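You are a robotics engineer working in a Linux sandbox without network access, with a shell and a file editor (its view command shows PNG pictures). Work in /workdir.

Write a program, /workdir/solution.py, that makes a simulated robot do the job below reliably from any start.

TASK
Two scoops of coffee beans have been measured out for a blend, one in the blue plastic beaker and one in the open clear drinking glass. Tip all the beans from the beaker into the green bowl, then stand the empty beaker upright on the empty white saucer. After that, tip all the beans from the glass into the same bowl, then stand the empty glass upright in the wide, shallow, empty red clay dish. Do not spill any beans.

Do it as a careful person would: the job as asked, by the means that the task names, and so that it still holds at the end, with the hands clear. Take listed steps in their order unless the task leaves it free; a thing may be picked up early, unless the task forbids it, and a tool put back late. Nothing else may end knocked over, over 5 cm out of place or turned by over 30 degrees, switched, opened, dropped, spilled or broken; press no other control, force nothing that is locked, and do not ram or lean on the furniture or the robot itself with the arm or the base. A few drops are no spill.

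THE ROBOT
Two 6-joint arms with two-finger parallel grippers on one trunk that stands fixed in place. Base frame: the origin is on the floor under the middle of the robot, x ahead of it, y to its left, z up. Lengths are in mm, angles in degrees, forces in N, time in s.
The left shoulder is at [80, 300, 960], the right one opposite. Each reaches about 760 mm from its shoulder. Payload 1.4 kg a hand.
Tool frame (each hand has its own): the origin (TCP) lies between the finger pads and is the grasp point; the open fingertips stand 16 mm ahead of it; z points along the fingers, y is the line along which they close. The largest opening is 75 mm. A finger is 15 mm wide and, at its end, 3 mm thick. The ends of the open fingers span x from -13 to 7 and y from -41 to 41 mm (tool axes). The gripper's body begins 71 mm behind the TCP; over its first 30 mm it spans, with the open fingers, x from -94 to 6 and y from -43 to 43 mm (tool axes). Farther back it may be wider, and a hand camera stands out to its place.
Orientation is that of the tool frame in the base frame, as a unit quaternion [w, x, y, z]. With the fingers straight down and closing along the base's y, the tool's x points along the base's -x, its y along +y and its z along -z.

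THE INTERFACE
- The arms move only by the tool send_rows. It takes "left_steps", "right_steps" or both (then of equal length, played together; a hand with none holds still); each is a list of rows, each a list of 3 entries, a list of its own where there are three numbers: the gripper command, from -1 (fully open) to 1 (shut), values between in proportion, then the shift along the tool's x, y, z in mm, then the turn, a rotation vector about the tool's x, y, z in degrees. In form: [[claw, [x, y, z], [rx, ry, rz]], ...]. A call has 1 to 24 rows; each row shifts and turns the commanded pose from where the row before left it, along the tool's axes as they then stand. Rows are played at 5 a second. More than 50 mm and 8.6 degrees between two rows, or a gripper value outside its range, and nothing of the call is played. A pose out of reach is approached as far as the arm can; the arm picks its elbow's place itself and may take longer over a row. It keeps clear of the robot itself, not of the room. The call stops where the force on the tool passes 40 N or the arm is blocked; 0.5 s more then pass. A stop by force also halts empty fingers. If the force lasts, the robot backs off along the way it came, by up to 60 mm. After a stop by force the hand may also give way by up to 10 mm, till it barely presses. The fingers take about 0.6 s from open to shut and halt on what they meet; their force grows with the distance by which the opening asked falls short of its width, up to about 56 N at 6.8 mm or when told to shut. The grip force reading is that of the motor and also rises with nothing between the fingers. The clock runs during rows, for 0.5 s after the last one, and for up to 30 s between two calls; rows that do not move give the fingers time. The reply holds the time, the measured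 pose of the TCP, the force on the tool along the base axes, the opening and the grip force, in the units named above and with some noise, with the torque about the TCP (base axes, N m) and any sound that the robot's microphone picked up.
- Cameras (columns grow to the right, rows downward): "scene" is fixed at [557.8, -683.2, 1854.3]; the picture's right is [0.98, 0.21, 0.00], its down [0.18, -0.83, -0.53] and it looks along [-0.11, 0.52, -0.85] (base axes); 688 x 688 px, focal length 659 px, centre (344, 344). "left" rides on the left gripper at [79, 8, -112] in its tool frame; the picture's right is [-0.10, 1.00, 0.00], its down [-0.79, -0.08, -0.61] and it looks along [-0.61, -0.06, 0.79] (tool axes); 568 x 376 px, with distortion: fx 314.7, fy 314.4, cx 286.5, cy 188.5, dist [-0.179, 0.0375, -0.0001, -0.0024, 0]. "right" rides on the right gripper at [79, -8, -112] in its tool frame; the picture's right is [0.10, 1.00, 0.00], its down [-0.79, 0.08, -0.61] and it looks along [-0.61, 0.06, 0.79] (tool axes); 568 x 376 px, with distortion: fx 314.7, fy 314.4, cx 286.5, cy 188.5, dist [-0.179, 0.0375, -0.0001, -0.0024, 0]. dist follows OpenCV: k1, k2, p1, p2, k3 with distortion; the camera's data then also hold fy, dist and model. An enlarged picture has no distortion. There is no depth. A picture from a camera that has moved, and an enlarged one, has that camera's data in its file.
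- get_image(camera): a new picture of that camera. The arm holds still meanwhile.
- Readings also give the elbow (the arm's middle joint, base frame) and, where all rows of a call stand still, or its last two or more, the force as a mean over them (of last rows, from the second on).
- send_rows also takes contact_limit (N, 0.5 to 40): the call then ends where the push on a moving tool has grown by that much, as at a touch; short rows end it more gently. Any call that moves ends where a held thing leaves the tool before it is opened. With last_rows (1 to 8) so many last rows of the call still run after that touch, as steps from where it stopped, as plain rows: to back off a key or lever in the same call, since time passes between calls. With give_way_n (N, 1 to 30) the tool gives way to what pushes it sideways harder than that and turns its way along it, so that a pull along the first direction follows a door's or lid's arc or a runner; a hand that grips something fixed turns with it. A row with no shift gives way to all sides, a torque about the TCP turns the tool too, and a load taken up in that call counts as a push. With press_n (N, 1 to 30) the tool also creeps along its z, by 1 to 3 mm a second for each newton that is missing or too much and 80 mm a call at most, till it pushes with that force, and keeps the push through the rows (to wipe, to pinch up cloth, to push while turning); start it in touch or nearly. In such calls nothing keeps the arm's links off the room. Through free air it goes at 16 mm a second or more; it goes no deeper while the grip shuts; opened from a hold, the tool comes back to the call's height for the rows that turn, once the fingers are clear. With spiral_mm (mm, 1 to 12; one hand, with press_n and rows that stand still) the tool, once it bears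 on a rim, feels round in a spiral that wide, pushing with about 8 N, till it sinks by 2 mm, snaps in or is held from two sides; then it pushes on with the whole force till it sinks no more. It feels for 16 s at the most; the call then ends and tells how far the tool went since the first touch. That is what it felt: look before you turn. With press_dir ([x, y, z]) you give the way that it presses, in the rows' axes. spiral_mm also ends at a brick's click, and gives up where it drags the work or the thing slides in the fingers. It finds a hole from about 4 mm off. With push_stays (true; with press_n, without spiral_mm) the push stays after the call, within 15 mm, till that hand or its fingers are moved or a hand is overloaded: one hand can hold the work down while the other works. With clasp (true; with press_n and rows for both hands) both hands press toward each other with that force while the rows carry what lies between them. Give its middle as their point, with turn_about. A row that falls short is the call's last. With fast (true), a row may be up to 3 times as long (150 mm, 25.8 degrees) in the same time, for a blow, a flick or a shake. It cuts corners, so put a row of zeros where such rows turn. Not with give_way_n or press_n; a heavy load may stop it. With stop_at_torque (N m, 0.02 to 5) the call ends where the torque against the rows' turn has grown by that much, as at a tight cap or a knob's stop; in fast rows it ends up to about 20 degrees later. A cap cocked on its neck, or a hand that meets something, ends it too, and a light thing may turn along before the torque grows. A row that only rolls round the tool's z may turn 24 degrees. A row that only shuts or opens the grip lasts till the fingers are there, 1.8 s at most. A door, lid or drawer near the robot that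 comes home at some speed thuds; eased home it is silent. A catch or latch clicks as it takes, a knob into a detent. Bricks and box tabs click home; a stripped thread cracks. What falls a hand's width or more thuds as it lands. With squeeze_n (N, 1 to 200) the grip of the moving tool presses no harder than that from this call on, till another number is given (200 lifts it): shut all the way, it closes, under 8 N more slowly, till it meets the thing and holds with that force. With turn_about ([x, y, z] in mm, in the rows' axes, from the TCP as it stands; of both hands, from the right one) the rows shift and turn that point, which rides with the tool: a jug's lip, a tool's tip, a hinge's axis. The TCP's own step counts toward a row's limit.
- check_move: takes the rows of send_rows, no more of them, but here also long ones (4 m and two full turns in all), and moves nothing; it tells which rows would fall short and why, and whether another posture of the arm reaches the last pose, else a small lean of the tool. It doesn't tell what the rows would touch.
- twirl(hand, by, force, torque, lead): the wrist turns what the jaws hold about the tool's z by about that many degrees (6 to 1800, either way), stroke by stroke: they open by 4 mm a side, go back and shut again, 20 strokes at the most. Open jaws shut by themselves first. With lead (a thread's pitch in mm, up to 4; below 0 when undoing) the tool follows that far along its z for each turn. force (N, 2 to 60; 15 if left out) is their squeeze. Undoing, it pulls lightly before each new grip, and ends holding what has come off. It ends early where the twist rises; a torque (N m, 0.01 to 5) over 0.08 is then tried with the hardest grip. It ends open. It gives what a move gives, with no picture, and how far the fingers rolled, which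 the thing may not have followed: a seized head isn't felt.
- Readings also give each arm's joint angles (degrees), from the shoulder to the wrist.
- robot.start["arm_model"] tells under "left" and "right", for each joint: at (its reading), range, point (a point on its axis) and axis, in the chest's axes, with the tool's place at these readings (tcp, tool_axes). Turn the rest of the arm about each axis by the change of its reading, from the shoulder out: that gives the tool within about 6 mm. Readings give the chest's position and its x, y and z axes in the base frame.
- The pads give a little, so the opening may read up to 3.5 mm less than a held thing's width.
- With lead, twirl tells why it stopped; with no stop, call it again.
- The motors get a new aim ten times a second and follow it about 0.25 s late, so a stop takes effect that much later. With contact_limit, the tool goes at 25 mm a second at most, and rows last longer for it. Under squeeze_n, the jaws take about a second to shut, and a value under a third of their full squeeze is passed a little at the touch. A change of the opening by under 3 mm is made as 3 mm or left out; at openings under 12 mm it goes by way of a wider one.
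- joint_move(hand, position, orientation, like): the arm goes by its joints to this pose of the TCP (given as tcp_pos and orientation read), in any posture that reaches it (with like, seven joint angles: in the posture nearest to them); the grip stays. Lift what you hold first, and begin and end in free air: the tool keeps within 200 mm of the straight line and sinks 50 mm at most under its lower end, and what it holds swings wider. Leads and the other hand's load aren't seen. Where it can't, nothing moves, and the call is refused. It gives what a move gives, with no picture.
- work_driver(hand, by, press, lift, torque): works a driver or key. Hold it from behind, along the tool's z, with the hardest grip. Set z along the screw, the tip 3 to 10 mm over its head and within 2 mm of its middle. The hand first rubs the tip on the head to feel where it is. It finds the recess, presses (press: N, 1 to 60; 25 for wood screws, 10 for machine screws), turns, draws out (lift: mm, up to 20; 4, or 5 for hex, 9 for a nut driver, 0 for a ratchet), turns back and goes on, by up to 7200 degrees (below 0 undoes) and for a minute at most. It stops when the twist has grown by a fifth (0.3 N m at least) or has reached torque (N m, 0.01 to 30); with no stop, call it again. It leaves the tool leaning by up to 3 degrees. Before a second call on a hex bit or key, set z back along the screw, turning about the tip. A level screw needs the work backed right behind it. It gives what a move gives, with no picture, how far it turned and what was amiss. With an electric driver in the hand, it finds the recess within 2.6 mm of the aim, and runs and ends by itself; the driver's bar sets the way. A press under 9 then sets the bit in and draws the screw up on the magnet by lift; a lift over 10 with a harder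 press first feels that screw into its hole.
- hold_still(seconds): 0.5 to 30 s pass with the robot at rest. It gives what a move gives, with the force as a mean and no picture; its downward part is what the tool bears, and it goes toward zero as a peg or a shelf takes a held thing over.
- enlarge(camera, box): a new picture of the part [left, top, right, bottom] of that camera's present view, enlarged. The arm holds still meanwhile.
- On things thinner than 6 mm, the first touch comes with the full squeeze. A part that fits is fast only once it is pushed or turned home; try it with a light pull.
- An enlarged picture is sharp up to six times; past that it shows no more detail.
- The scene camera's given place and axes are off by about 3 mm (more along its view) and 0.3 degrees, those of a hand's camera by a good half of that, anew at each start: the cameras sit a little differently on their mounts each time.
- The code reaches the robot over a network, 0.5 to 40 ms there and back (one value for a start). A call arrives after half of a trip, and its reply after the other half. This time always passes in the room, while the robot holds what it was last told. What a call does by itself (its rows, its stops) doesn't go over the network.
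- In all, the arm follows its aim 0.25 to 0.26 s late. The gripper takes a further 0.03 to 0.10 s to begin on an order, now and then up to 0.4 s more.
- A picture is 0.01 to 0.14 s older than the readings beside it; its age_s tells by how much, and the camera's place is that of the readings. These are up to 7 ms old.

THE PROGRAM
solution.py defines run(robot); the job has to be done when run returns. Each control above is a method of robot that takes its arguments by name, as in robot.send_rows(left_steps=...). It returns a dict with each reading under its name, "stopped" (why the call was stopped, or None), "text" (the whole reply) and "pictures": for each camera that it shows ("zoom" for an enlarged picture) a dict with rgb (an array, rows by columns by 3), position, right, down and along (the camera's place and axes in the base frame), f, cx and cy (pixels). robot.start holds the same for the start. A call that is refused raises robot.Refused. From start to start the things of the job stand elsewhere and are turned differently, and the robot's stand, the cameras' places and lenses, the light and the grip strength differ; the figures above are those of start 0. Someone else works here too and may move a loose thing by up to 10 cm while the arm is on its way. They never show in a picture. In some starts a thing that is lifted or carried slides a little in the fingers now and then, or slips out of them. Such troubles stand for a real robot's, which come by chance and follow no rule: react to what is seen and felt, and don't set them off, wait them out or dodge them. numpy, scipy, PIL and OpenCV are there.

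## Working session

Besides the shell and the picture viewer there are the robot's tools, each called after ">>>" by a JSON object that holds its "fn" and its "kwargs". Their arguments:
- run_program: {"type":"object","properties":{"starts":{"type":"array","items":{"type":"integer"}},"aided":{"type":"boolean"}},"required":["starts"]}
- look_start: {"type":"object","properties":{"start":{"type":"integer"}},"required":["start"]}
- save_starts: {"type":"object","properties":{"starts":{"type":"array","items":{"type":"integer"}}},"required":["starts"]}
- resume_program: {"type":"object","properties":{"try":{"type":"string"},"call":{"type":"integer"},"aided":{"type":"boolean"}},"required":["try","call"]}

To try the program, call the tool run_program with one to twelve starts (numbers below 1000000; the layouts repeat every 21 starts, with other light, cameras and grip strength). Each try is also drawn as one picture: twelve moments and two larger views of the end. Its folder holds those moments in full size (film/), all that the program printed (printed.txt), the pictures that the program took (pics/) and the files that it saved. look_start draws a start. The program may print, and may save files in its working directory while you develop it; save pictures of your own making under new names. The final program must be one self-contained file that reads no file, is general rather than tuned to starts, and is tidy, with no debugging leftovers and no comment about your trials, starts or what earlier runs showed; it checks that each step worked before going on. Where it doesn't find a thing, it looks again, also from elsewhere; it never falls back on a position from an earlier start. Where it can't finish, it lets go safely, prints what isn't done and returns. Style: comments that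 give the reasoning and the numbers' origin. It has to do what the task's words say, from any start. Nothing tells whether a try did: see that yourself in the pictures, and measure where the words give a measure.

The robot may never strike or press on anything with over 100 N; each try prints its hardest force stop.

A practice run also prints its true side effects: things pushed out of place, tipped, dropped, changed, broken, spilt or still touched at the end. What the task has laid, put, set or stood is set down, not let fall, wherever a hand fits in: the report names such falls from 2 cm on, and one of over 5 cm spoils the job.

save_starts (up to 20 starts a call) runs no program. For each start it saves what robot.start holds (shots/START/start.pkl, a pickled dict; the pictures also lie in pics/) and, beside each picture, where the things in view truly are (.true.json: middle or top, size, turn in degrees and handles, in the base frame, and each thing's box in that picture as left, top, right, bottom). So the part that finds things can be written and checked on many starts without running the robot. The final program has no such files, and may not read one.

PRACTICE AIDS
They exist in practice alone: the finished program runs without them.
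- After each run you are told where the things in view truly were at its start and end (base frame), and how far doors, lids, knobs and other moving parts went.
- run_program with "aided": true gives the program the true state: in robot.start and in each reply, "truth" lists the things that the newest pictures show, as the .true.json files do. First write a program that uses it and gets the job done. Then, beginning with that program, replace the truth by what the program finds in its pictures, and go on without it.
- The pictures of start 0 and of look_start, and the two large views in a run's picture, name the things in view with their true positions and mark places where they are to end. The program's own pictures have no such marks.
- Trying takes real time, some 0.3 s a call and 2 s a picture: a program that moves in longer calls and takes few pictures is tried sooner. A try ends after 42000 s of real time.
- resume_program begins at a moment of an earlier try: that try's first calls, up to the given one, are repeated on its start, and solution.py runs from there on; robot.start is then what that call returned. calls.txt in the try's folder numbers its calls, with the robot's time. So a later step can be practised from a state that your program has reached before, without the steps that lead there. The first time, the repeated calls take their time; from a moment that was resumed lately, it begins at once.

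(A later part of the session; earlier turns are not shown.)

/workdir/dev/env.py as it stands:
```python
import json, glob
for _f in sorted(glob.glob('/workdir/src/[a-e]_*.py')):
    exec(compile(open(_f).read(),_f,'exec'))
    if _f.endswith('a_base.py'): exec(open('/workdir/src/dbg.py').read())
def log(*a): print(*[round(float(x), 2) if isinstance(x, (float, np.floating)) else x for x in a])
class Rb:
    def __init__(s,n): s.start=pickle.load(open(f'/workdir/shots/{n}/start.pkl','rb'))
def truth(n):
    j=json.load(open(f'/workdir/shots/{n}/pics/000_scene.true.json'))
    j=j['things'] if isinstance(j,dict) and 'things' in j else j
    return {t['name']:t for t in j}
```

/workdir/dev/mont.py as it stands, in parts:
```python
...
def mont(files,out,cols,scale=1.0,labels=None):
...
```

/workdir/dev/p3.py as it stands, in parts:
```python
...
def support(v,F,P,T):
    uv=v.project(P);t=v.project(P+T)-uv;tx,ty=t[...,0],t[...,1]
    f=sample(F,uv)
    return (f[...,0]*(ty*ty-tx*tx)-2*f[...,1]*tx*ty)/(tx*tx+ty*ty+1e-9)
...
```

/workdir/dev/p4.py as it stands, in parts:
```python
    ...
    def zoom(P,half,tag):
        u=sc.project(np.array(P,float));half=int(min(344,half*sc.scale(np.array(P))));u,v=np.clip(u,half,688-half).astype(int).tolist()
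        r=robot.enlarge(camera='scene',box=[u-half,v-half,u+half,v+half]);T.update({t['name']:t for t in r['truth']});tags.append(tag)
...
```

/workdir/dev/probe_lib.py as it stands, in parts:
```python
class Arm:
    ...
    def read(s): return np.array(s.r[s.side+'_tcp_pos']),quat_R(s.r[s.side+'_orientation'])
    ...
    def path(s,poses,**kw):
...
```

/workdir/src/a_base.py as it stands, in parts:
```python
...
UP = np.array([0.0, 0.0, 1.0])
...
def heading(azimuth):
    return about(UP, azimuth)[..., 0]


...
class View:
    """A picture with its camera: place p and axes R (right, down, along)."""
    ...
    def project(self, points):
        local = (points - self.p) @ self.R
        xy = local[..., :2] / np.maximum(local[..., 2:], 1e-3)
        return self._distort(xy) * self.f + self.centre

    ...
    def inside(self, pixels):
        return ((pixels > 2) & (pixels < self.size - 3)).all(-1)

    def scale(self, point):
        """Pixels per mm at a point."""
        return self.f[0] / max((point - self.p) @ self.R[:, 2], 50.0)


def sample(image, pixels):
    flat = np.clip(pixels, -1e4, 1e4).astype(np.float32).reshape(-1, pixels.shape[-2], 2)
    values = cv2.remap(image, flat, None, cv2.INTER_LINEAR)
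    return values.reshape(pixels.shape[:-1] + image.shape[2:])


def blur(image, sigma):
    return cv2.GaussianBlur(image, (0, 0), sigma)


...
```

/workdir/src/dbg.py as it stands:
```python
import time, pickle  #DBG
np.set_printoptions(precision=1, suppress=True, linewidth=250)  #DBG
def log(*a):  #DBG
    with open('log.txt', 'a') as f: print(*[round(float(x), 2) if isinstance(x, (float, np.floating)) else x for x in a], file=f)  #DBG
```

View /workdir/dev/m1.png

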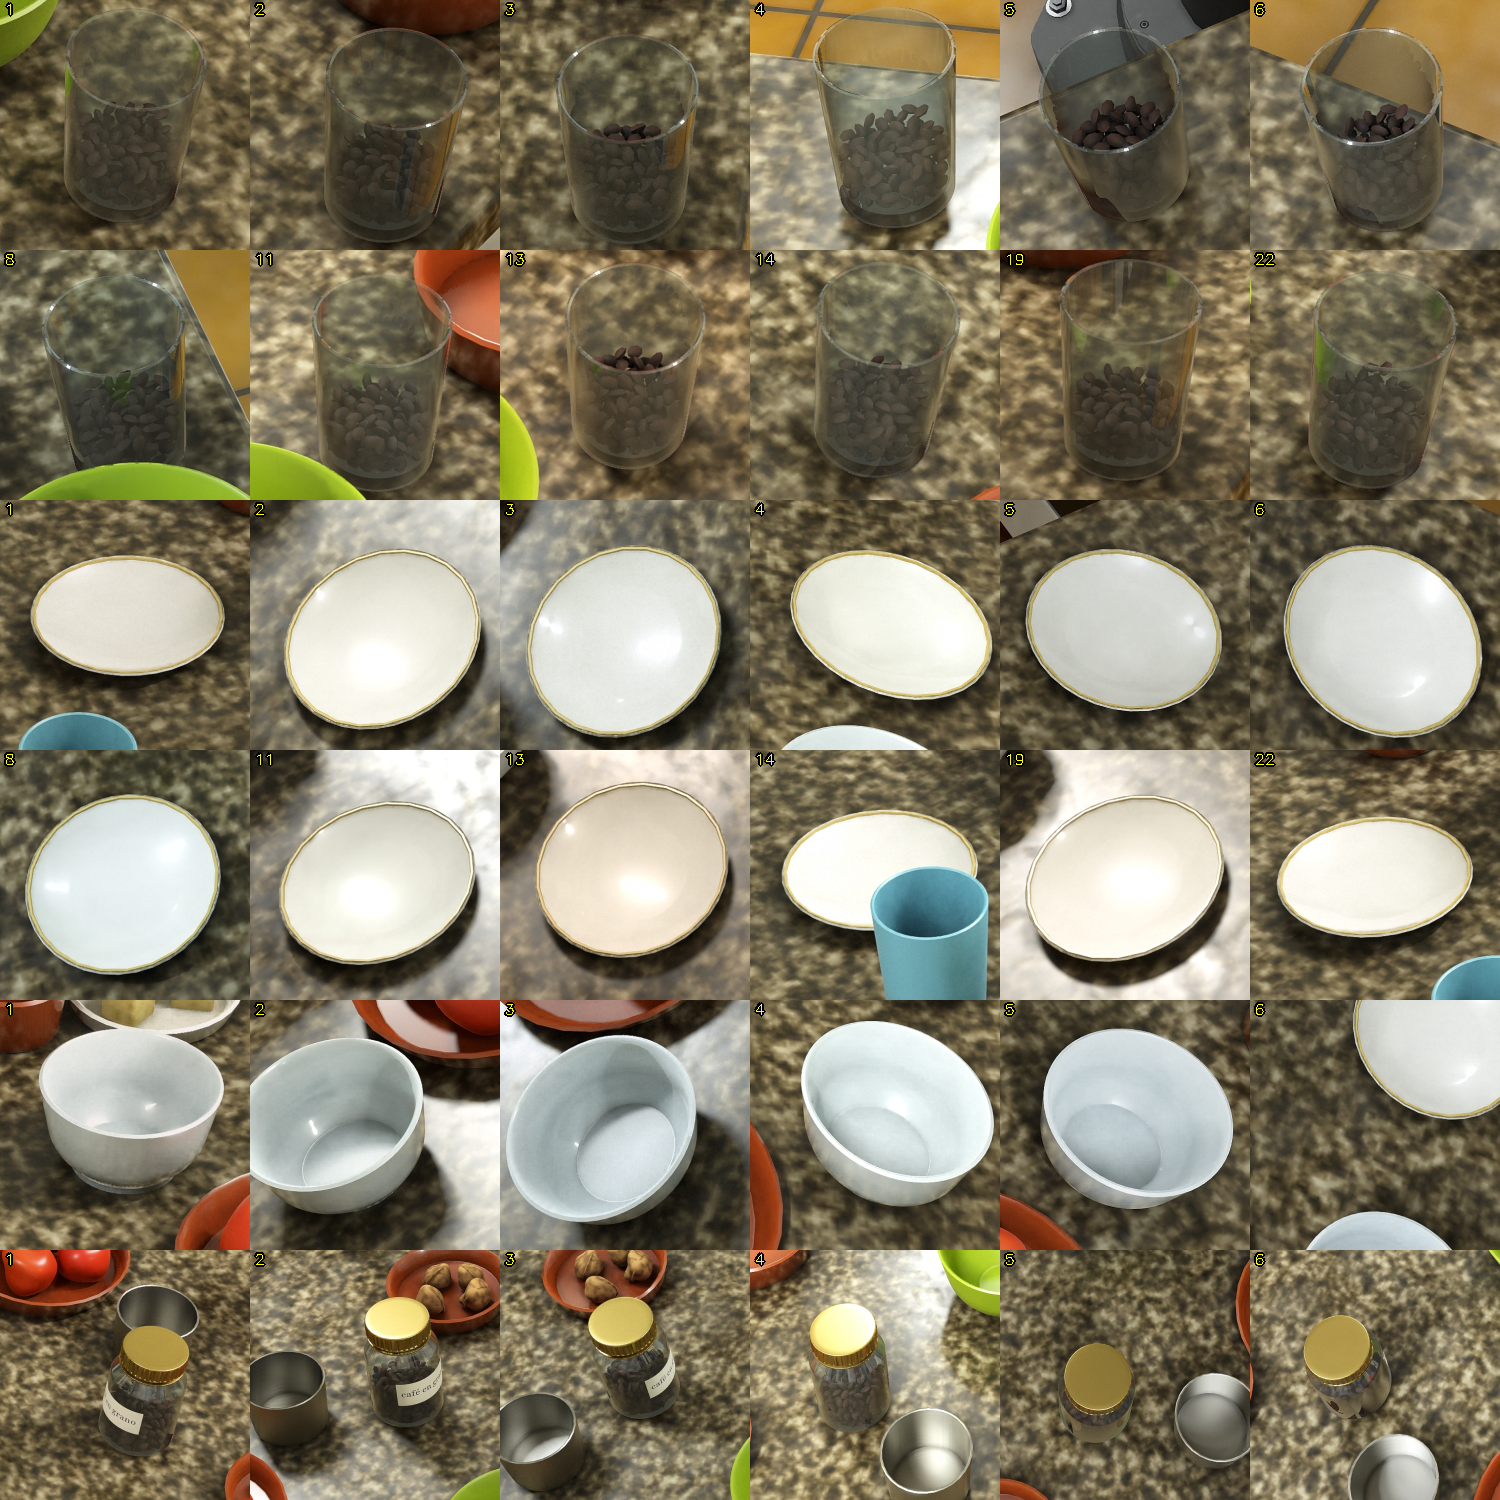

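```bash
cd /workdir && cat > dev/vz.py <<'EOF'
def loadv(f):
    d=json.load(open(f[:-4]+'.json'));d['rgb']=cv2.imread(f)[...,::-1];return View(d)
NAMES=dict(beaker='tooth mug',glass='juice glass',bowl='green bowl',saucer='saucer',dish='clay dish')
SS=[1,2,3,4,5,6,8,11,13,14,19,22]
def data(s):
    D=json.load(open(f'runs/006_start{s}/data.json'));Z=[loadv(f) for f in sorted(glob.glob(f'runs/006_start{s}/pics/*zoom.png'))]
    D['tiles']=Z[:4];D['z']=dict(zip(D['tags'][4:],Z[4:]));D['scene']=loadv(sorted(glob.glob(f'runs/006_start{s}/pics/*scene.png'))[-1]);return D
EOF
cat > dev/t15.py <<'EOF'
exec(open('dev/env.py').read());exec(open('dev/vz.py').read())
# rim radius as function of angle for saucer/dish/bowl/beaker
for s in SS:
    D=data(s);out=[]
    for n,h,r0 in (('saucer',15,59),('clay dish',36,68),('green bowl',75,75),('tooth mug',90,32)):
        v=D['z'][n];t=D['T'][n];c=np.r_[t['centre'][:2],900+h]
        g=np.arange(-100,100,.25);X,Y=np.meshgrid(g,g);im=sample(v.rgb,v.project(c+np.dstack([X,Y,0*X])))
        e=cv2.Canny(im,30,70);ys,xs=np.nonzero(e);P=np.c_[g[xs],g[ys]]
        best=max(((np.sum(np.abs(np.linalg.norm(P-[a,b],axis=1)-r0+1)<2),a,b) for a in np.arange(-25,25,1.) for b in np.arange(-25,25,1.)))
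        o=np.array(best[1:]);Q=P[np.abs(np.linalg.norm(P-o,axis=1)-r0+1)<4]
        f=lambda x:(lambda d,a:d-x[2]-x[3]*np.cos(2*a)-x[4]*np.sin(2*a))(np.linalg.norm(Q-x[:2],axis=1),np.arctan2(*(Q-x[:2]).T[::-1]))
        x=least_squares(f,[*o,r0,0,0],loss='soft_l1').x
        out.append('%s o=%s r=%.1f(%.1f) ov=%.1f'%(n[:5],x[:2],x[2],x[2]+np.percentile(f(x),88),np.hypot(*x[3:])))
    print(s,*out)
EOF
python3 dev/t15.py
```

```text
1 sauce o=[2.2 4.3] r=58.5(60.4) ov=0.1 clay  o=[1.4 4.4] r=66.5(69.5) ov=0.2 green o=[2.3 5.8] r=74.0(76.8) ov=0.3 tooth o=[2.1 5.4] r=31.4(32.5) ov=0.1
2 sauce o=[-10.2   2.6] r=57.9(59.6) ov=0.1 clay  o=[-8.5  3. ] r=66.1(69.1) ov=0.4 green o=[-8.1  2.2] r=73.5(76.0) ov=0.5 tooth o=[-9.1  2.8] r=30.9(32.0) ov=0.1
3 sauce o=[-2.2  9.2] r=58.0(59.5) ov=0.2 clay  o=[-0.9 14.3] r=66.9(69.1) ov=0.3 green o=[-1.   8.6] r=73.6(76.2) ov=0.7 tooth o=[-1.   7.6] r=30.9(32.7) ov=0.1
4 sauce o=[-0.5  6.9] r=58.7(60.5) ov=0.1 clay  o=[-6.9  2.1] r=66.6(70.0) ov=0.1 green o=[-4.8  5.5] r=74.2(76.8) ov=0.2 tooth o=[-4.9  6.3] r=31.5(32.6) ov=0.1
5 sauce o=[ 2.2 -6. ] r=58.2(59.8) ov=0.2 clay  o=[ 1.3 -4.3] r=66.8(68.4) ov=0.3 green o=[ 0.4 -3.3] r=73.9(76.0) ov=0.6 tooth o=[ 0.8 -3.6] r=30.9(32.3) ov=0.0
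6 sauce o=[7.9 3.3] r=58.3(59.9) ov=0.1 clay  o=[3.  1.6] r=66.2(69.5) ov=0.4 green o=[4.6 2.3] r=73.9(76.2) ov=0.6 tooth o=[5.5 3.3] r=31.1(32.6) ov=0.0
8 sauce o=[3.  5.3] r=58.1(59.6) ov=0.1 clay  o=[3.9 6.5] r=66.8(68.3) ov=0.5 green o=[3.6 3.4] r=73.4(75.9) ov=0.5 tooth o=[2.9 3.1] r=31.0(32.3) ov=0.2
11 sauce o=[-6.2  2.6] r=57.7(59.4) ov=0.1 clay  o=[-7.6  6.3] r=66.6(68.6) ov=0.3 green o=[-4.5  3.5] r=73.3(76.0) ov=0.5 tooth o=[-4.8  3.2] r=30.8(32.0) ov=0.4
13 sauce o=[-0.1 -4.8] r=57.9(59.6) ov=0.1 clay  o=[ 1.3 -5.4] r=66.2(69.6) ov=0.3 green o=[ 1.4 -5.6] r=73.6(76.2) ov=0.5 tooth o=[ 1.4 -5.1] r=31.0(32.3) ov=0.1
14 sauce o=[2.4 0.3] r=58.3(60.2) ov=0.1 clay  o=[2.1 0.6] r=66.5(69.6) ov=0.5 green o=[3.5 1.7] r=74.2(77.1) ov=0.1 tooth o=[3.  1.1] r=31.3(32.4) ov=0.2
19 sauce o=[-1.9  2.2] r=58.2(59.9) ov=0.2 clay  o=[ 3.8 -3.8] r=66.6(70.0) ov=0.3 green o=[ 2.8 -1.3] r=74.0(76.8) ov=0.4 tooth o=[ 1.  -0.1] r=31.2(32.4) ov=0.2
22 sauce o=[-4.3 -3. ] r=58.0(60.0) ov=0.3 clay  o=[-5.5  0. ] r=66.9(67.9) ov=0.2 green o=[-2.8 -0.1] r=73.6(76.5) ov=0.4 tooth o=[-3.  -0.9] r=31.3(32.8) ov=0.1
```

```bash
cd /workdir && cat > src/b_vision.py <<'EOF'


# ---------------------------------------------------------------- the things

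# All five are round. profile: radius and height from foot to rim; floor: height of the inside.
Thing = namedtuple('Thing', 'name profile floor colour')
BEAKER = Thing('beaker', ((27, 0), (32, 90)), 3, 'blue')
GLASS = Thing('glass', ((29, 0), (34, 90)), 10, 'beans')
BOWL = Thing('bowl', ((36, 0), (50, 12), (66, 35), (75, 75)), 5, 'green')
SAUCER = Thing('saucer', ((35, 0), (59.5, 15)), 5, 'white')
DISH = Thing('dish', ((62, 0), (68, 36)), 4, 'red')
THINGS = BEAKER, GLASS, BOWL, SAUCER, DISH


def ring(radius, height, count):
    return radius * heading(np.arange(count) * 360 / count) + height * UP


def grid(*axes):
    return np.stack(np.meshgrid(*axes, indexing='ij'), -1).reshape(-1, len(axes))


def outline(thing, foot, axis, eye):
    """Points on the edges of a thing as seen from eye, for a whole array of placings, and the
    stretch of edge that each point stands for (none where the thing itself hides it)."""
    foot, axis = (a[:, None] for a in np.broadcast_arrays(foot, axis))
    above = ((eye - foot) * axis).sum(-1, keepdims=True)
    near = eye - foot - above * axis
    away = np.linalg.norm(near, axis=-1, keepdims=True) + 1e-6
    near = near / away
    side = np.cross(axis, near)
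    points, stretches, grazing = [], [], []
    for (r0, h0), (r1, h1) in zip(thing.profile, thing.profile[1:]):
        slope = (r1 - r0) / (h1 - h0)
        cos = np.clip((r0 + slope * (above - h0)) / away, -1, 1)  # where sight grazes this cone
        grazing.append(cos)
        h = np.arange(h0 + 2.0, h1, 4)[:, None]
        for sin in np.sqrt(1 - cos ** 2), -np.sqrt(1 - cos ** 2):
            out = cos * near + sin * side
            points.append(foot + (r0 + slope * (h - h0)) * out + h * axis)
            stretches.append(4 * (axis + slope * out) * (sin != 0) * np.ones_like(h))
    cos, sin, _ = ring(1, 0, 48).T[..., None]
    for (r, h), limit, facing in ((thing.profile[0], grazing[0], -1), (thing.profile[-1], grazing[-1], 1)):
        points.append(foot + r * (cos * near + sin * side) + h * axis)
        shown = (cos > limit) | (facing * (above - h) > 0)
        stretches.append(2 * np.pi * r / 48 * (cos * side - sin * near) * shown)
    return np.concatenate(points, 1), np.concatenate(stretches, 1)


class Clues:
    """The edges and colours of a picture around a place, leaving out what known things hide."""

    def __init__(self, view, place, hidden=None):
        self.view, self.px = view, view.scale(place)
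        self.free = np.ones(view.rgb.shape[:2], np.float32) if hidden is None else 1 - hidden
        # The square root evens out light and shadow.
        image = blur(np.sqrt(view.rgb.astype(np.float32)) * 16, 0.8)
        gx, gy = cv2.Sobel(image, -1, 1, 0) / 8, cv2.Sobel(image, -1, 0, 1) / 8
        # An edge counts by how far it stands out from its surroundings and from the grain, so the
        # faint rim of the glass weighs about as much as a bold one.
        energy = (gx * gx + gy * gy).sum(-1)
        norm = energy + blur(energy, 3 * self.px) + NOISE
        self.edges = np.dstack([(gx * gx - gy * gy).sum(-1), (2 * gx * gy).sum(-1)]) / norm[..., None]

    def edge_support(self, thing, foot, axis, soft):
        """For each placing, the length of its outline that edges bear out, and the length in view.
        Edges are smeared over soft mm."""
        points, stretches = outline(thing, foot, axis, self.view.p)
        pixels = self.view.project(points)
        tx, ty = np.moveaxis(self.view.project(points + stretches / 10) - pixels, -1, 0) * 10 / self.px
        length = np.hypot(tx, ty) + 1e-9
        edges, free = sample(blur(self.edges, soft * self.px), pixels), sample(self.free, pixels)
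        along = (edges[..., 0] * (ty * ty - tx * tx) - 2 * edges[..., 1] * tx * ty) / length
        return (along * free).sum(-1), (length * free).sum(-1)

    def tinted(self, colour):
        """The pixels that have a colour, with room for any cast, shade and gloss."""
        rgb = blur(self.view.rgb.astype(np.float32), 1.2) / 255
        hue, saturation, value = np.moveaxis(cv2.cvtColor(rgb, cv2.COLOR_RGB2HSV), -1, 0)
        # Granite varies by a quarter of its brightness within a centimetre.
        mean = blur(value, 4 * self.px)
        mottle = np.sqrt(blur((value - mean) ** 2, 3 * self.px)) / (mean + 0.03)
        return {'blue': (abs(hue - 190) < 30) & (saturation > 0.2),
                'green': (abs(hue - 78) < 22) & (saturation > 0.45),
                'red': ((hue < 23) | (hue > 350)) & (saturation > 0.25),
                'white': (saturation < 0.25) & (value > 0.5),
                'beans': (saturation < 0.4) & (value < 0.5) & (mottle < 0.14)}[colour].astype(np.float32)

    def colour_support(self, thing, foot):
        """For each upright placing, how many of some spots on the thing show its colour, and how
        many are in view. The glass has no colour but that of its beans."""
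        (radius, _), (rim, height) = thing.profile[0], thing.profile[-1]
        if thing is GLASS:
            spots = [ring(r, h, 8) for r in (8, 17) for h in (16, 24)]
        else:
            spots = [ring(part * r, h, 8) for part in (0.35, 0.75) for r, h in ((rim, height), (radius, height / 3))]
        pixels = self.view.project(foot[:, None] + np.vstack(spots))
        free = sample(self.free, pixels)
        return (sample(self.tinted(thing.colour), pixels) * free).sum(-1), free.sum(-1)
NOISE=6
EOF
cat > dev/t16.py <<'EOF'
exec(open('dev/env.py').read());exec(open('dev/vz.py').read())
import sys
NOISE=float(sys.argv[1]) if len(sys.argv)>1 else 6
G=grid(np.arange(380,880,3.),np.arange(-600,520,3.),[900.])
for s in SS:
    D=data(s);t0=time.time();C=[Clues(v,np.array([600,y,900])) for v,y in zip(D['tiles'],(-440,-180,80,340))];out=[]
    for th in THINGS:
        c=np.r_[D['T'][NAMES[th.name]]['centre'][:2],900];P=[];S=[];K=[]
        for cl in C:
            g=G[cl.view.inside(cl.view.project(G))]
            a,n=cl.colour_support(th,g);k=a/np.maximum(n,24);g,k=g[k>.5],k[k>.5]
            if not len(g): continue
            a,n=cl.edge_support(th,g,UP,1.3);P+=[g];S+=[a/np.maximum(n,250)];K+=[k]
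        P,S,K=map(np.concatenate,(P,S,K));near=np.linalg.norm(P-c,axis=1)<18;far=np.linalg.norm(P-c,axis=1)>30
        i=np.argmax(S*K*near);j=np.argmax(S*K*far)
        out.append('%s %.2f/%.2f | %.2f/%.2f@%d,%d'%(th.name[:2],S[i],K[i],S[j],K[j],*P[j,:2]))
    print(s,' ; '.join(out),round(time.time()-t0))
EOF
python3 dev/t16.py
```

```text
Traceback (most recent call last):
  File "/workdir/dev/t16.py", line 11, in <module>
    a,n=cl.colour_support(th,g);k=a/np.maximum(n,24);g,k=g[k>.5],k[k>.5]
        ~~~~~~~~~~~~~~~~~^^^^^^
  File "/workdir/src/b_vision.py", line 98, in colour_support
    free = sample(self.free, pixels)
  File "/workdir/src/a_base.py", line 128, in sample
    values = cv2.remap(image, flat, None, cv2.INTER_LINEAR)
cv2.error: OpenCV(4.12.0) /io/opencv/modules/imgproc/src/imgwarp.cpp:1713: error: (-215:Assertion failed) dst.cols < SHRT_MAX && dst.rows < SHRT_MAX && src.cols < SHRT_MAX && src.rows < SHRT_MAX in function 'remap'
```

```bash
cd /workdir && python3 - <<'EOF'
s=open('src/a_base.py').read()
old=s[s.index('def sample('):s.index('def blur(')]
new='''def sample(image, pixels):
    """An image's values at an array of pixels; 0 outside it."""
    flat = np.clip(pixels, -1e4, 1e4).astype(np.float32).reshape(-1, 2)
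    block = np.resize(flat, (len(flat) // 1024 + 1, 1024, 2))  # OpenCV takes no long lists
    values = cv2.remap(image, block, None, cv2.INTER_LINEAR).reshape((-1,) + image.shape[2:])
    return values[:len(flat)].reshape(pixels.shape[:-1] + image.shape[2:])


'''
open('src/a_base.py','w').write(s.replace(old,new))
EOF
python3 dev/t16.py
```

```text
1 be 0.28/1.00 | 0.07/0.91@527,96 ; gl 0.20/1.00 | 0.15/1.00@395,447 ; bo 0.42/0.94 | 0.13/0.98@551,-90 ; sa 0.40/1.00 | 0.39/1.00@803,270 ; di 0.30/1.00 | 0.26/1.00@818,69 2
2 be 0.34/0.96 | 0.15/0.93@590,129 ; gl 0.23/0.95 | 0.28/0.92@617,117 ; bo 0.43/0.91 | 0.20/0.97@530,0 ; sa 0.35/1.00 | 0.34/0.97@797,303 ; di 0.29/1.00 | 0.24/0.97@806,156 2
3 be 0.34/0.83 | 0.13/0.60@515,168 ; gl 0.20/0.97 | 0.12/0.84@482,267 ; bo 0.37/1.00 | 0.10/0.92@602,-51 ; sa 0.41/1.00 | 0.32/0.94@785,207 ; di 0.25/1.00 | 0.22/0.96@803,84 2
4 be 0.30/1.00 | 0.16/0.75@467,81 ; gl 0.28/1.00 | 0.16/0.97@809,-90 ; bo 0.45/0.90 | 0.18/0.88@659,45 ; sa 0.34/1.00 | 0.33/1.00@734,330 ; di 0.32/0.97 | 0.20/1.00@824,159 2
5 be 0.35/0.84 | 0.09/0.81@692,51 ; gl 0.20/0.56 | 0.24/0.73@872,-120 ; bo 0.37/1.00 | 0.13/0.93@590,-126 ; sa 0.36/1.00 | 0.32/1.00@761,231 ; di 0.32/1.00 | 0.23/1.00@815,60 2
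6 be 0.37/0.81 | 0.12/0.81@551,174 ; gl 0.23/0.83 | 0.10/1.00@419,165 ; bo 0.46/0.93 | 0.15/0.92@623,21 ; sa 0.36/1.00 | 0.12/0.67@857,0 ; di 0.29/1.00 | 0.27/1.00@812,153 2
8 be 0.32/0.96 | 0.10/0.75@599,246 ; gl 0.19/0.99 | 0.14/0.68@386,312 ; bo 0.41/0.97 | 0.12/0.94@599,9 ; sa 0.40/1.00 | 0.13/0.82@797,222 ; di 0.29/1.00 | 0.17/0.96@716,-165 2
11 be 0.35/1.00 | 0.14/0.94@512,180 ; gl 0.20/1.00 | 0.20/1.00@530,168 ; bo 0.36/0.93 | 0.16/0.97@557,57 ; sa 0.39/1.00 | 0.40/1.00@857,300 ; di 0.27/1.00 | 0.24/1.00@863,150 2
13 be 0.34/0.66 | 0.13/0.50@467,177 ; gl 0.22/0.91 | 0.21/0.63@482,147 ; bo 0.45/0.94 | 0.11/0.89@545,0 ; sa 0.37/1.00 | 0.26/0.96@797,240 ; di 0.28/1.00 | 0.20/0.92@794,123 2
14 be 0.32/1.00 | 0.06/1.00@521,42 ; gl 0.23/1.00 | 0.08/0.84@590,-243 ; bo 0.39/0.97 | 0.15/0.97@539,-87 ; sa 0.30/0.76 | 0.36/1.00@818,264 ; di 0.35/0.99 | 0.21/1.00@830,48 2
19 be 0.39/0.96 | 0.09/0.68@539,51 ; gl 0.24/0.99 | 0.24/0.94@524,72 ; bo 0.38/1.00 | 0.16/0.91@683,-60 ; sa 0.40/1.00 | 0.39/0.94@809,288 ; di 0.29/0.94 | 0.22/0.99@797,162 2
22 be 0.37/1.00 | 0.07/0.79@503,36 ; gl 0.18/1.00 | 0.09/0.77@521,51 ; bo 0.40/1.00 | 0.15/1.00@518,-69 ; sa 0.41/1.00 | 0.40/1.00@818,252 ; di 0.29/0.88 | 0.18/1.00@827,42 2
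```

```bash
cd /workdir && cat > dev/t17.py <<'EOF'
exec(open('dev/env.py').read());exec(open('dev/vz.py').read())
import sys;sys.path.insert(0,'dev');from mont import mont
G=grid(np.arange(380,900,3.),np.arange(-600,560,3.),[900.])
def per(self,thing,foot,soft):
    points, stretches = outline(thing, foot, UP, self.view.p)
    pixels = self.view.project(points)
    tx, ty = np.moveaxis(self.view.project(points + stretches / 10) - pixels, -1, 0) * 10 / self.px
    length = np.hypot(tx, ty) + 1e-9
    edges, free = sample(blur(self.edges, soft * self.px), pixels), sample(self.free, pixels)
    return (edges[..., 0] * (ty * ty - tx * tx) - 2 * edges[..., 1] * tx * ty) / length**2,length*free
R=[]
for s in SS:
    D=data(s);C=[Clues(v,np.array([600,y,900])) for v,y in zip(D['tiles'],(-440,-180,80,340))]
    for th in (GLASS,SAUCER,DISH):
        c=np.r_[D['T'][NAMES[th.name]]['centre'][:2],900];P=[];S=[];I=[]
        for ci,cl in enumerate(C):
            g=G[cl.view.inside(cl.view.project(G))]
            a,n=cl.colour_support(th,g);k=a/np.maximum(n,24);g,k=g[k>.45],k[k>.45]
            if not len(g): continue
            a,n=cl.edge_support(th,g,UP,1.3);P+=[g];S+=[a/np.maximum(n,300)];I+=[np.full(len(g),ci)]
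        P,S,I=map(np.concatenate,(P,S,I))
        for _ in range(4):
            i=S.argmax();cl=C[I[i]];g=P[i]+grid(*[np.arange(-3,3.1,.6)]*2,[0]);a,w=per(cl,th,g,0.7);sc=(np.minimum(a,.3)*w).sum(1)/np.maximum(w.sum(1),300)/.3;j=sc.argmax()
            R.append((s,th.name,I[i],g[j],np.linalg.norm(g[j]-c)<18,sc[j]));S[np.linalg.norm(P-P[i],axis=1)<60]=-1
pickle.dump(R,open('dev/cand.pkl','wb'))
ims=[];L=[]
for n in ('glass','saucer','dish'):
    print(n,'true',np.sort([r[5]*100 for r in R if r[1]==n and r[4]]).round(),'false',np.sort([r[5]*100 for r in R if r[1]==n and not r[4]])[::-1][:14].round())
    for r in sorted([r for r in R if r[1]==n and not r[4]],key=lambda r:-r[5])[:0 if n=='saucer' else 12]+sorted([r for r in R if r[1]==n and r[4]],key=lambda r:r[5])[:0 if n=='saucer' else 4]:
        v=data(r[0])['tiles'][r[2]];th=[t for t in THINGS if t.name==n][0];u=v.project(r[3]+UP*th.profile[-1][1]/2);k=170/(v.scale(r[3])*(140 if n=='glass' else 200))
        im=cv2.warpAffine(v.rgb[...,::-1],np.array([[k,0,85-k*u[0]],[0,k,85-k*u[1]]]),(170,170));p,t=outline(th,r[3][None],UP,v.p)
        for q in (v.project(p[0][np.abs(t[0]).sum(1)>0])[::3]-u)*k+85: cv2.circle(im,tuple(q.round().astype(int).tolist()),0,(0,255,0))
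        ims.append(im);L.append('%d %d %.2f'%(r[0],r[4],r[5]))
mont(ims,'dev/m1.png',8,1,L)
EOF
python3 dev/t17.py
```

```text
glass true [55. 62. 62. 62. 63. 63. 70. 72. 74. 77. 80. 87.] false [64. 63. 58. 58. 57. 55. 53. 51. 48. 43. 43. 43. 42. 42.]
saucer true [ 70.  95.  95.  97.  99. 100. 100. 100. 100. 100. 100. 100.] false [100.  99.  97.  97.  96.  89.  89.  83.  79.  67.  49.  47.  47.  46.]
dish true [67. 73. 75. 77. 80. 80. 82. 82. 82. 83. 89. 92.] false [71. 67. 66. 65. 64. 63. 63. 62. 62. 62. 61. 59. 58. 57.]
```

View /workdir/dev/m1.png

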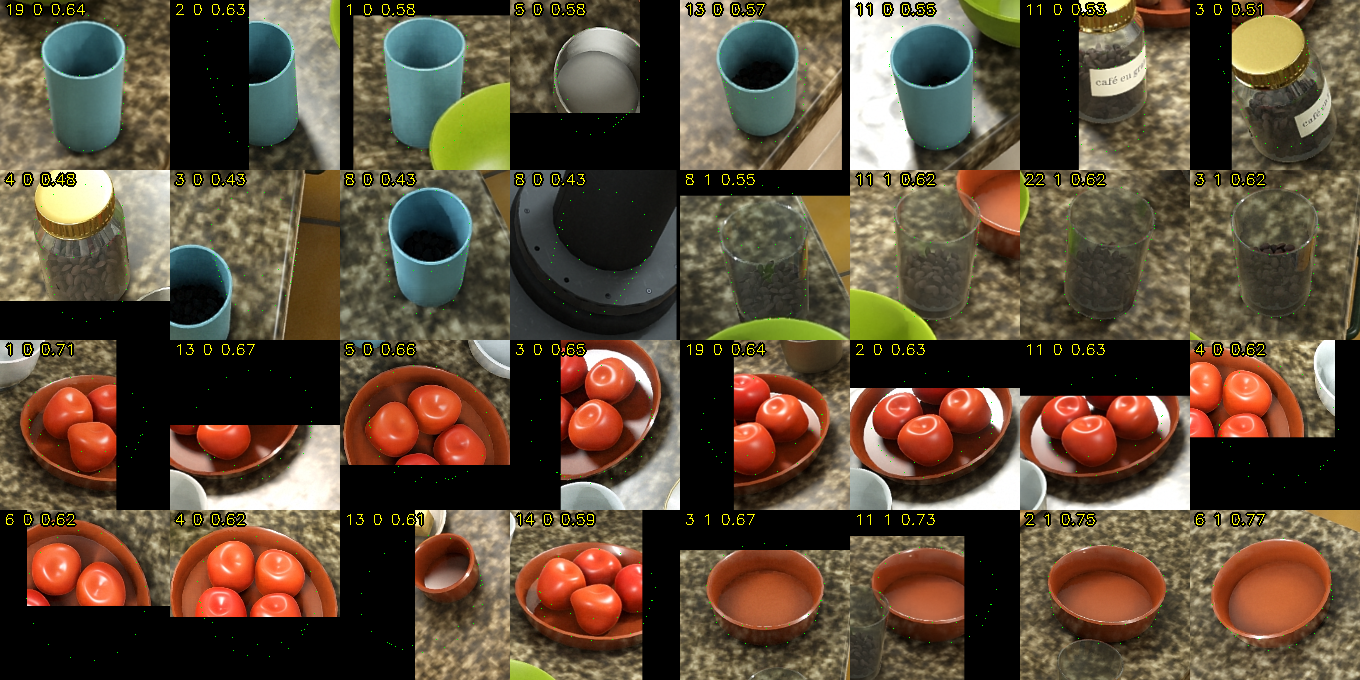

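```bash
cd /workdir && cat > src/b_vision.py <<'EOF'


# ---------------------------------------------------------------- the things

def rings(*circles):
    """Spots on level circles, each given by its radius and height."""
    return np.vstack([radius * heading(np.arange(0, 360, 30)) + height * UP for radius, height in circles])


def grid(*axes):
    return np.stack(np.meshgrid(*axes, indexing='ij'), -1).reshape(-1, len(axes))


class Thing:
    """A round thing of the job: its profile (radius and height, from foot to rim), the height of
    its floor, spots that show a colour, and more such spots that tell it from its look-alikes."""

    def __init__(self, name, profile, floor, colour, mark=None):
        self.name, self.profile, self.floor = name, profile, floor
        self.colour, self.mark = colour, mark or colour
        self.radius, self.height = profile[-1]

    def outline(self, foot, axis, eye):
        """Points on the edges seen from eye, for a whole array of placings, and the stretch of edge
        that each point stands for (none where the thing itself hides it)."""
        foot, axis = (a[:, None] for a in np.broadcast_arrays(foot, axis))
        above = ((eye - foot) * axis).sum(-1, keepdims=True)
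        near = eye - foot - above * axis
        away = np.linalg.norm(near, axis=-1, keepdims=True) + 1e-6
        near = near / away
        side = np.cross(axis, near)
        points, stretches, grazing = [], [], []
        for (r0, h0), (r1, h1) in zip(self.profile, self.profile[1:]):
            slope = (r1 - r0) / (h1 - h0)
            cos = np.clip((r0 + slope * (above - h0)) / away, -1, 1)  # where sight grazes this cone
            grazing.append(cos)
            h = np.arange(h0 + 2.0, h1, 4)[:, None]
            for sin in np.sqrt(1 - cos ** 2), -np.sqrt(1 - cos ** 2):
                out = cos * near + sin * side
                points.append(foot + (r0 + slope * (h - h0)) * out + h * axis)
                stretches.append(4 * (axis + slope * out) * (sin != 0) * np.ones_like(h))
        cos, sin, _ = heading(np.arange(0, 360, 7.5)).T[..., None]
        for (r, h), limit, facing in (self.profile[0], grazing[0], -1), (self.profile[-1], grazing[-1], 1):
            points.append(foot + r * (cos * near + sin * side) + h * axis)
            shown = (cos > limit) | (facing * (above - h) > 0)
            stretches.append(np.radians(7.5) * r * (cos * side - sin * near) * shown)
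        return np.concatenate(points, 1), np.concatenate(stretches, 1)


# The sizes are measured in enlarged pictures. The glass has no colour but that of its beans. A gold
# band tells the saucer from a white bowl, and a plain floor the dish from those that hold food.
BEAKER = Thing('beaker', [(27, 0), (32, 90)], 3, ('blue', rings((24, 40), (27, 80))))
GLASS = Thing('glass', [(29, 0), (34, 90)], 10, ('beans', rings((8, 16), (17, 22))))
BOWL = Thing('bowl', [(36, 0), (50, 12), (66, 35), (75, 75)], 5, ('green', rings((62, 55), (68, 70))))
SAUCER = Thing('saucer', [(35, 0), (59.5, 15)], 5, ('white', rings((25, 5), (46, 10))),
               ('gold', rings((57, 15), (58, 15))))
DISH = Thing('dish', [(62, 0), (68, 36)], 4, ('red', rings((40, 20), (59, 26))),
             ('plain', rings((12, 4), (26, 4), (40, 4))))
THINGS = BEAKER, BOWL, SAUCER, DISH, GLASS


class Clues:
    """The edges and colours of a picture at the scale of a place in it. free is 1 for the pixels
    that nothing known hides."""

    def __init__(self, view, place, free):
        self.view, self.px, self.free = view, view.scale(place), free
        image = blur(np.sqrt(view.rgb.astype(np.float32)) * 16, 0.8)  # the root evens out shadows
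        gx, gy = cv2.Sobel(image, -1, 1, 0) / 8, cv2.Sobel(image, -1, 0, 1) / 8
        # An edge counts by how far it stands out from its surroundings and from the cameras' grain,
        # so the faint rim of the glass weighs about as much as a bold one.
        self.energy = (gx * gx + gy * gy).sum(-1)
        norm = self.energy + blur(self.energy, 3 * self.px) + NOISE
        self.edges = np.dstack([(gx * gx - gy * gy).sum(-1), (2 * gx * gy).sum(-1)]) / norm[..., None]

    def edge_support(self, thing, foot, axis, soft):
        """For each placing, the length of its outline that edges bear out within about soft mm,
        and the length in view."""
        points, stretches = thing.outline(foot, axis, self.view.p)
        pixels = self.view.project(points)
        tx, ty = np.moveaxis(self.view.project(points + stretches / 10) - pixels, -1, 0) * 10 / self.px
        length = np.hypot(tx, ty) + 1e-6
        edges = sample(blur(self.edges, soft * self.px), pixels)
        along = (edges[..., 0] * (ty * ty - tx * tx) - 2 * edges[..., 1] * tx * ty) / length ** 2
        length = length * sample(self.free, pixels)
        return (np.minimum(along / 0.3, 1) * length).sum(-1), length.sum(-1)  # a clean edge gives 0.3

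    def tinted(self, colour):
        """The pixels of a colour, with room for any cast, shade and gloss."""
        rgb = blur(self.view.rgb.astype(np.float32), 1.2) / 255
        hue, saturation, value = np.moveaxis(cv2.cvtColor(rgb, cv2.COLOR_RGB2HSV), -1, 0)
        blue = (abs(hue - 190) < 30) & (saturation > 0.22)
        if colour == 'beans':
            # Behind glass they are an even dark grey, whereas granite varies by a quarter.
            mean = blur(value, 4 * self.px)
            mottle = np.sqrt(blur((value - mean) ** 2, 3 * self.px)) / (mean + 0.03)
            return ~blue & (saturation < 0.45) & (value < 0.55) & ((mottle < 0.14) | (mean < 0.2))
        return {'blue': blue,
                'green': (abs(hue - 78) < 22) & (saturation > 0.45),
                'red': ((hue < 23) | (hue > 350)) & (saturation > 0.25),
                'white': (saturation < 0.25) & (value > 0.45),
                'gold': (abs(hue - 48) < 25) & (saturation > 0.2) & (value > 0.55),
                'plain': blur(self.energy, 3 * self.px) * self.px ** 2 < PLAIN}[colour]

    def colour_share(self, foot, colour, spots):
        """For each upright placing, the share of the spots in view that show the colour."""
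        pixels = self.view.project(foot[..., None, :] + spots)
        free = sample(self.free, pixels)
        shown = sample(self.tinted(colour).astype(np.float32), pixels) * free
        return (shown.sum(-1) + 0.5) / (free.sum(-1) + 1)

    def fit(self, thing, around, reach):
        """The best upright placing near a given one, with its edge support."""
        for span, step, soft in (reach, 2.0, 1.2), (2.0, 0.5, 0.7):
            feet = around + grid(*[np.arange(-span, span + 0.1, step)] * 2, [0])
            borne, seen = self.edge_support(thing, feet, UP, soft)
            best = np.argmax(borne / (seen + 50))
            around = feet[best]
        return around, borne[best], seen[best]
NOISE=6;PLAIN=60
EOF
cat > dev/t18.py <<'EOF'
exec(open('dev/env.py').read());exec(open('dev/vz.py').read())
import sys
np.set_printoptions(precision=2)
one=np.ones((688,688),np.float32);cand=pickle.load(open('dev/cand.pkl','rb'))
for NOISE in (2,6):
  R={}
  for s in SS:
    D=data(s)
    def rate(th,v,c,reach,key):
        if not v.inside(v.project(c)): return
        cl=Clues(v,c,one);f,b,n=cl.fit(th,c,reach);e=np.median(sample(blur(cl.energy,3*cl.px)*cl.px**2,v.project(f+DISH.mark[1])))
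        R.setdefault(key,[]).append((b/max(n,1),cl.colour_share(f,*th.colour),cl.colour_share(f,*th.mark),e))
    for th in THINGS: rate(th,D['z'][NAMES[th.name]],np.r_[D['T'][NAMES[th.name]]['centre'][:2],900],16,th.name)
    j=np.array(D['T']['cutlery top drawer']['centre'])*[1,1,0]+[198,-450,900]
    rate(GLASS,D['z']['jar'],j,30,'jar');rate(GLASS,D['z']['jar'],j+[50,100,0],50,'steel');rate(GLASS,D['z']['tooth mug'],np.r_[D['T']['tooth mug']['centre'][:2],900],16,'beaker as glass')
    rate(GLASS,D['z']['juice glass'],np.r_[D['T']['juice glass']['centre'][:2],900]+[45,0,0],8,'glass moved')
    v=D['z']['sauce bowl'];c=np.r_[D['T']['sauce bowl']['centre'][:2],961];c=v.p+(c-v.p)*(915-v.p[2])/(961-v.p[2])-15*UP;rate(SAUCER,v,c,20,'sauce bowl')
    for r in cand:
        if r[0]==s and r[1]=='dish' and not r[4]: rate(DISH,D['tiles'][r[2]],r[3],2,'false dish')
  for k,v in R.items():
    v=np.array(v);print(NOISE,k,'edge',np.percentile(v[:,0],[0,50,100]),*(['col',np.percentile(v[:,1],[0,50,100]),'mark',np.percentile(v[:,2],[0,50,100]),np.percentile(v[:,3],[0,50,100]).round() if 'dish' in k else ''] if NOISE==2 else []))
EOF
python3 dev/t18.py
```

```text
2 beaker edge [0.78 0.92 0.99] col [0.86 0.98 0.98] mark [0.86 0.98 0.98] 
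2 bowl edge [0.97 0.99 1.  ] col [0.94 0.98 0.98] mark [0.94 0.98 0.98] 
2 saucer edge [0.76 1.   1.  ] col [0.7  0.98 0.98] mark [0.46 0.84 0.98] 
2 dish edge [0.64 0.82 0.9 ] col [0.82 0.98 0.98] mark [0.31 0.82 0.99] [  7.  11. 129.]
2 glass edge [0.6  0.77 0.95] col [0.7  0.95 0.98] mark [0.7  0.95 0.98] 
2 jar edge [0.33 0.4  0.63] col [0.02 0.14 0.76] mark [0.02 0.14 0.76] 
2 steel edge [0.3  0.46 0.65] col [0.02 0.46 0.86] mark [0.02 0.46 0.86] 
2 beaker as glass edge [0.4  0.51 0.58] col [0.02 0.02 0.36] mark [0.02 0.02 0.36] 
2 glass moved edge [0.01 0.09 0.32] col [0.14 0.36 0.86] mark [0.14 0.36 0.86] 
2 sauce bowl edge [0.51 0.95 1.  ] col [0.94 0.98 0.98] mark [0.02 0.02 0.02] 
2 false dish edge [0.2  0.53 0.75] col [0.26 0.7  0.98] mark [0.01 0.13 0.38] [ 10. 206. 425.]
6 beaker edge [0.78 0.92 0.99]
6 bowl edge [0.97 0.99 1.  ]
6 saucer edge [0.76 1.   1.  ]
6 dish edge [0.64 0.82 0.9 ]
6 glass edge [0.6  0.76 0.95]
6 jar edge [0.33 0.4  0.62]
6 steel edge [0.29 0.46 0.65]
6 beaker as glass edge [0.4  0.5  0.58]
6 glass moved edge [0.01 0.09 0.31]
6 sauce bowl edge [0.5  0.95 1.  ]
6 false dish edge [0.2  0.52 0.74]
```

```bash
cd /workdir && sed -i 's/^NOISE=6;PLAIN=60/PLAIN=60/; s/+ NOISE/+ 4/; s/blur(self.energy, 3 \* self.px) \* self.px/blur(self.energy, 1.5 * self.px) * self.px/' src/b_vision.py && python3 - <<'EOF'
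s=open('dev/t18.py').read()
s=s.replace('for NOISE in (2,6):','for PLAIN in (40,):').replace("v=np.array(v);print(","v=np.array(v);print(k,(v[:,0]*np.sqrt(v[:,1]*v[:,2])*100).round().astype(int));(")
exec(s)
EOF
```

```text
beaker [81 91 80 77 87 89 91 88 82 93 86 96]Traceback (most recent call last):
  File "<stdin>", line 3, in <module>
  File "<string>", line 21, in <module>
NameError: name 'NOISE' is not defined
```

```bash
cd /workdir && sed -i 's/for NOISE in (2,6):/for PLAIN in (40,):/; $d' dev/t18.py && echo "    v=np.array(v);print(k,(v[:,0]*np.sqrt(v[:,1]*v[:,2])*100).round().astype(int),(v[:,2]*100).round().astype(int) if k in ('dish','saucer') else '')" >> dev/t18.py && python3 dev/t18.py
```

```text
beaker [81 91 80 77 87 89 91 88 82 93 86 96] 
bowl [95 94 97 93 98 98 98 95 98 97 97 96] 
saucer [98 91 91 98 95 93 82 76 84 53 67 89] [98 85 87 98 92 89 68 61 82 69 46 81]
dish [80 65 56 75 88 78 72 58 76 80 51 62] [91 70 82 74 99 93 86 72 88 94 36 90]
glass [77 74 64 93 51 68 54 64 61 82 73 73] 
jar [ 5  5  7 20  4 16 27  1  4 22  3  1] 
steel [ 1  6 16 24 42  2 55 31  1 23  1 22] 
beaker as glass [ 1  1 18  1  8  8  7  1 13  1  1  1] 
glass moved [10  5  2  5 18  6  4  2  3  0  1  1] 
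sauce bowl [13 12 10 14 11 14  7 13 14 13] 
false dish [37 17  9 26 13 22 27 13  4 13 25 34 29  7 16 29 13 10  8  8 26 21  7 39 22 18 21 12 11 24  7  9  8 27 11] 
```

```bash
cd /workdir && python3 - <<'EOF'
s=open('src/b_vision.py').read()
a=s.index("        if colour == 'beans':");b=s.index("        return {'blue': blue,")
s=s[:a]+'''        # Granite varies by a quarter of its brightness, and by a tenth or more behind glass.
        mean = blur(value, 4 * self.px)
        mottle = np.sqrt(blur((value - mean) ** 2, 3 * self.px)) / (mean + 0.03)
'''+s[b:]
s=s.replace("""                'plain':""","""                'beans': ~blue & (saturation < 0.45) & (value < 0.55) & ((mottle < 0.14) | (mean < 0.2)),
                'clear': (mottle > CLEAR) | (saturation > 0.45),
                'plain':""").replace("rings((8, 16), (17, 22))))","rings((8, 16), (17, 22))),\n              ('clear', rings((8, 95), (17, 95))))").replace("< PLAIN","< 40").replace("PLAIN=60","CLEAR=0.08")
open('src/b_vision.py','w').write(s)
EOF
sed -i 's/for PLAIN in (40,):/for CLEAR in (.06,.08):/' dev/t18.py; python3 dev/t18.py | grep -E "^(glass|jar|steel)"
```

```text
glass [77 75 65 93 55 59 56 64 66 82 78 73] 
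jar [13 14 16  9 15 30 30  7 12 28 11  5] 
steel [ 3  6 19 19 27  3 30 17  4 12  3 15] 
glass moved [12  6  4  8 22 10  8  2  5  0  2  1] 
glass [67 72 65 93 52 57 55 59 66 80 78 73] 
jar [13 14 16  4 15 30 30  7 11 28 11  5] 
steel [ 2  5 15 16 17  2 30  9  3 10  2 13] 
glass moved [12  6  4  6 20  9  8  2  5  0  2  1] 
```

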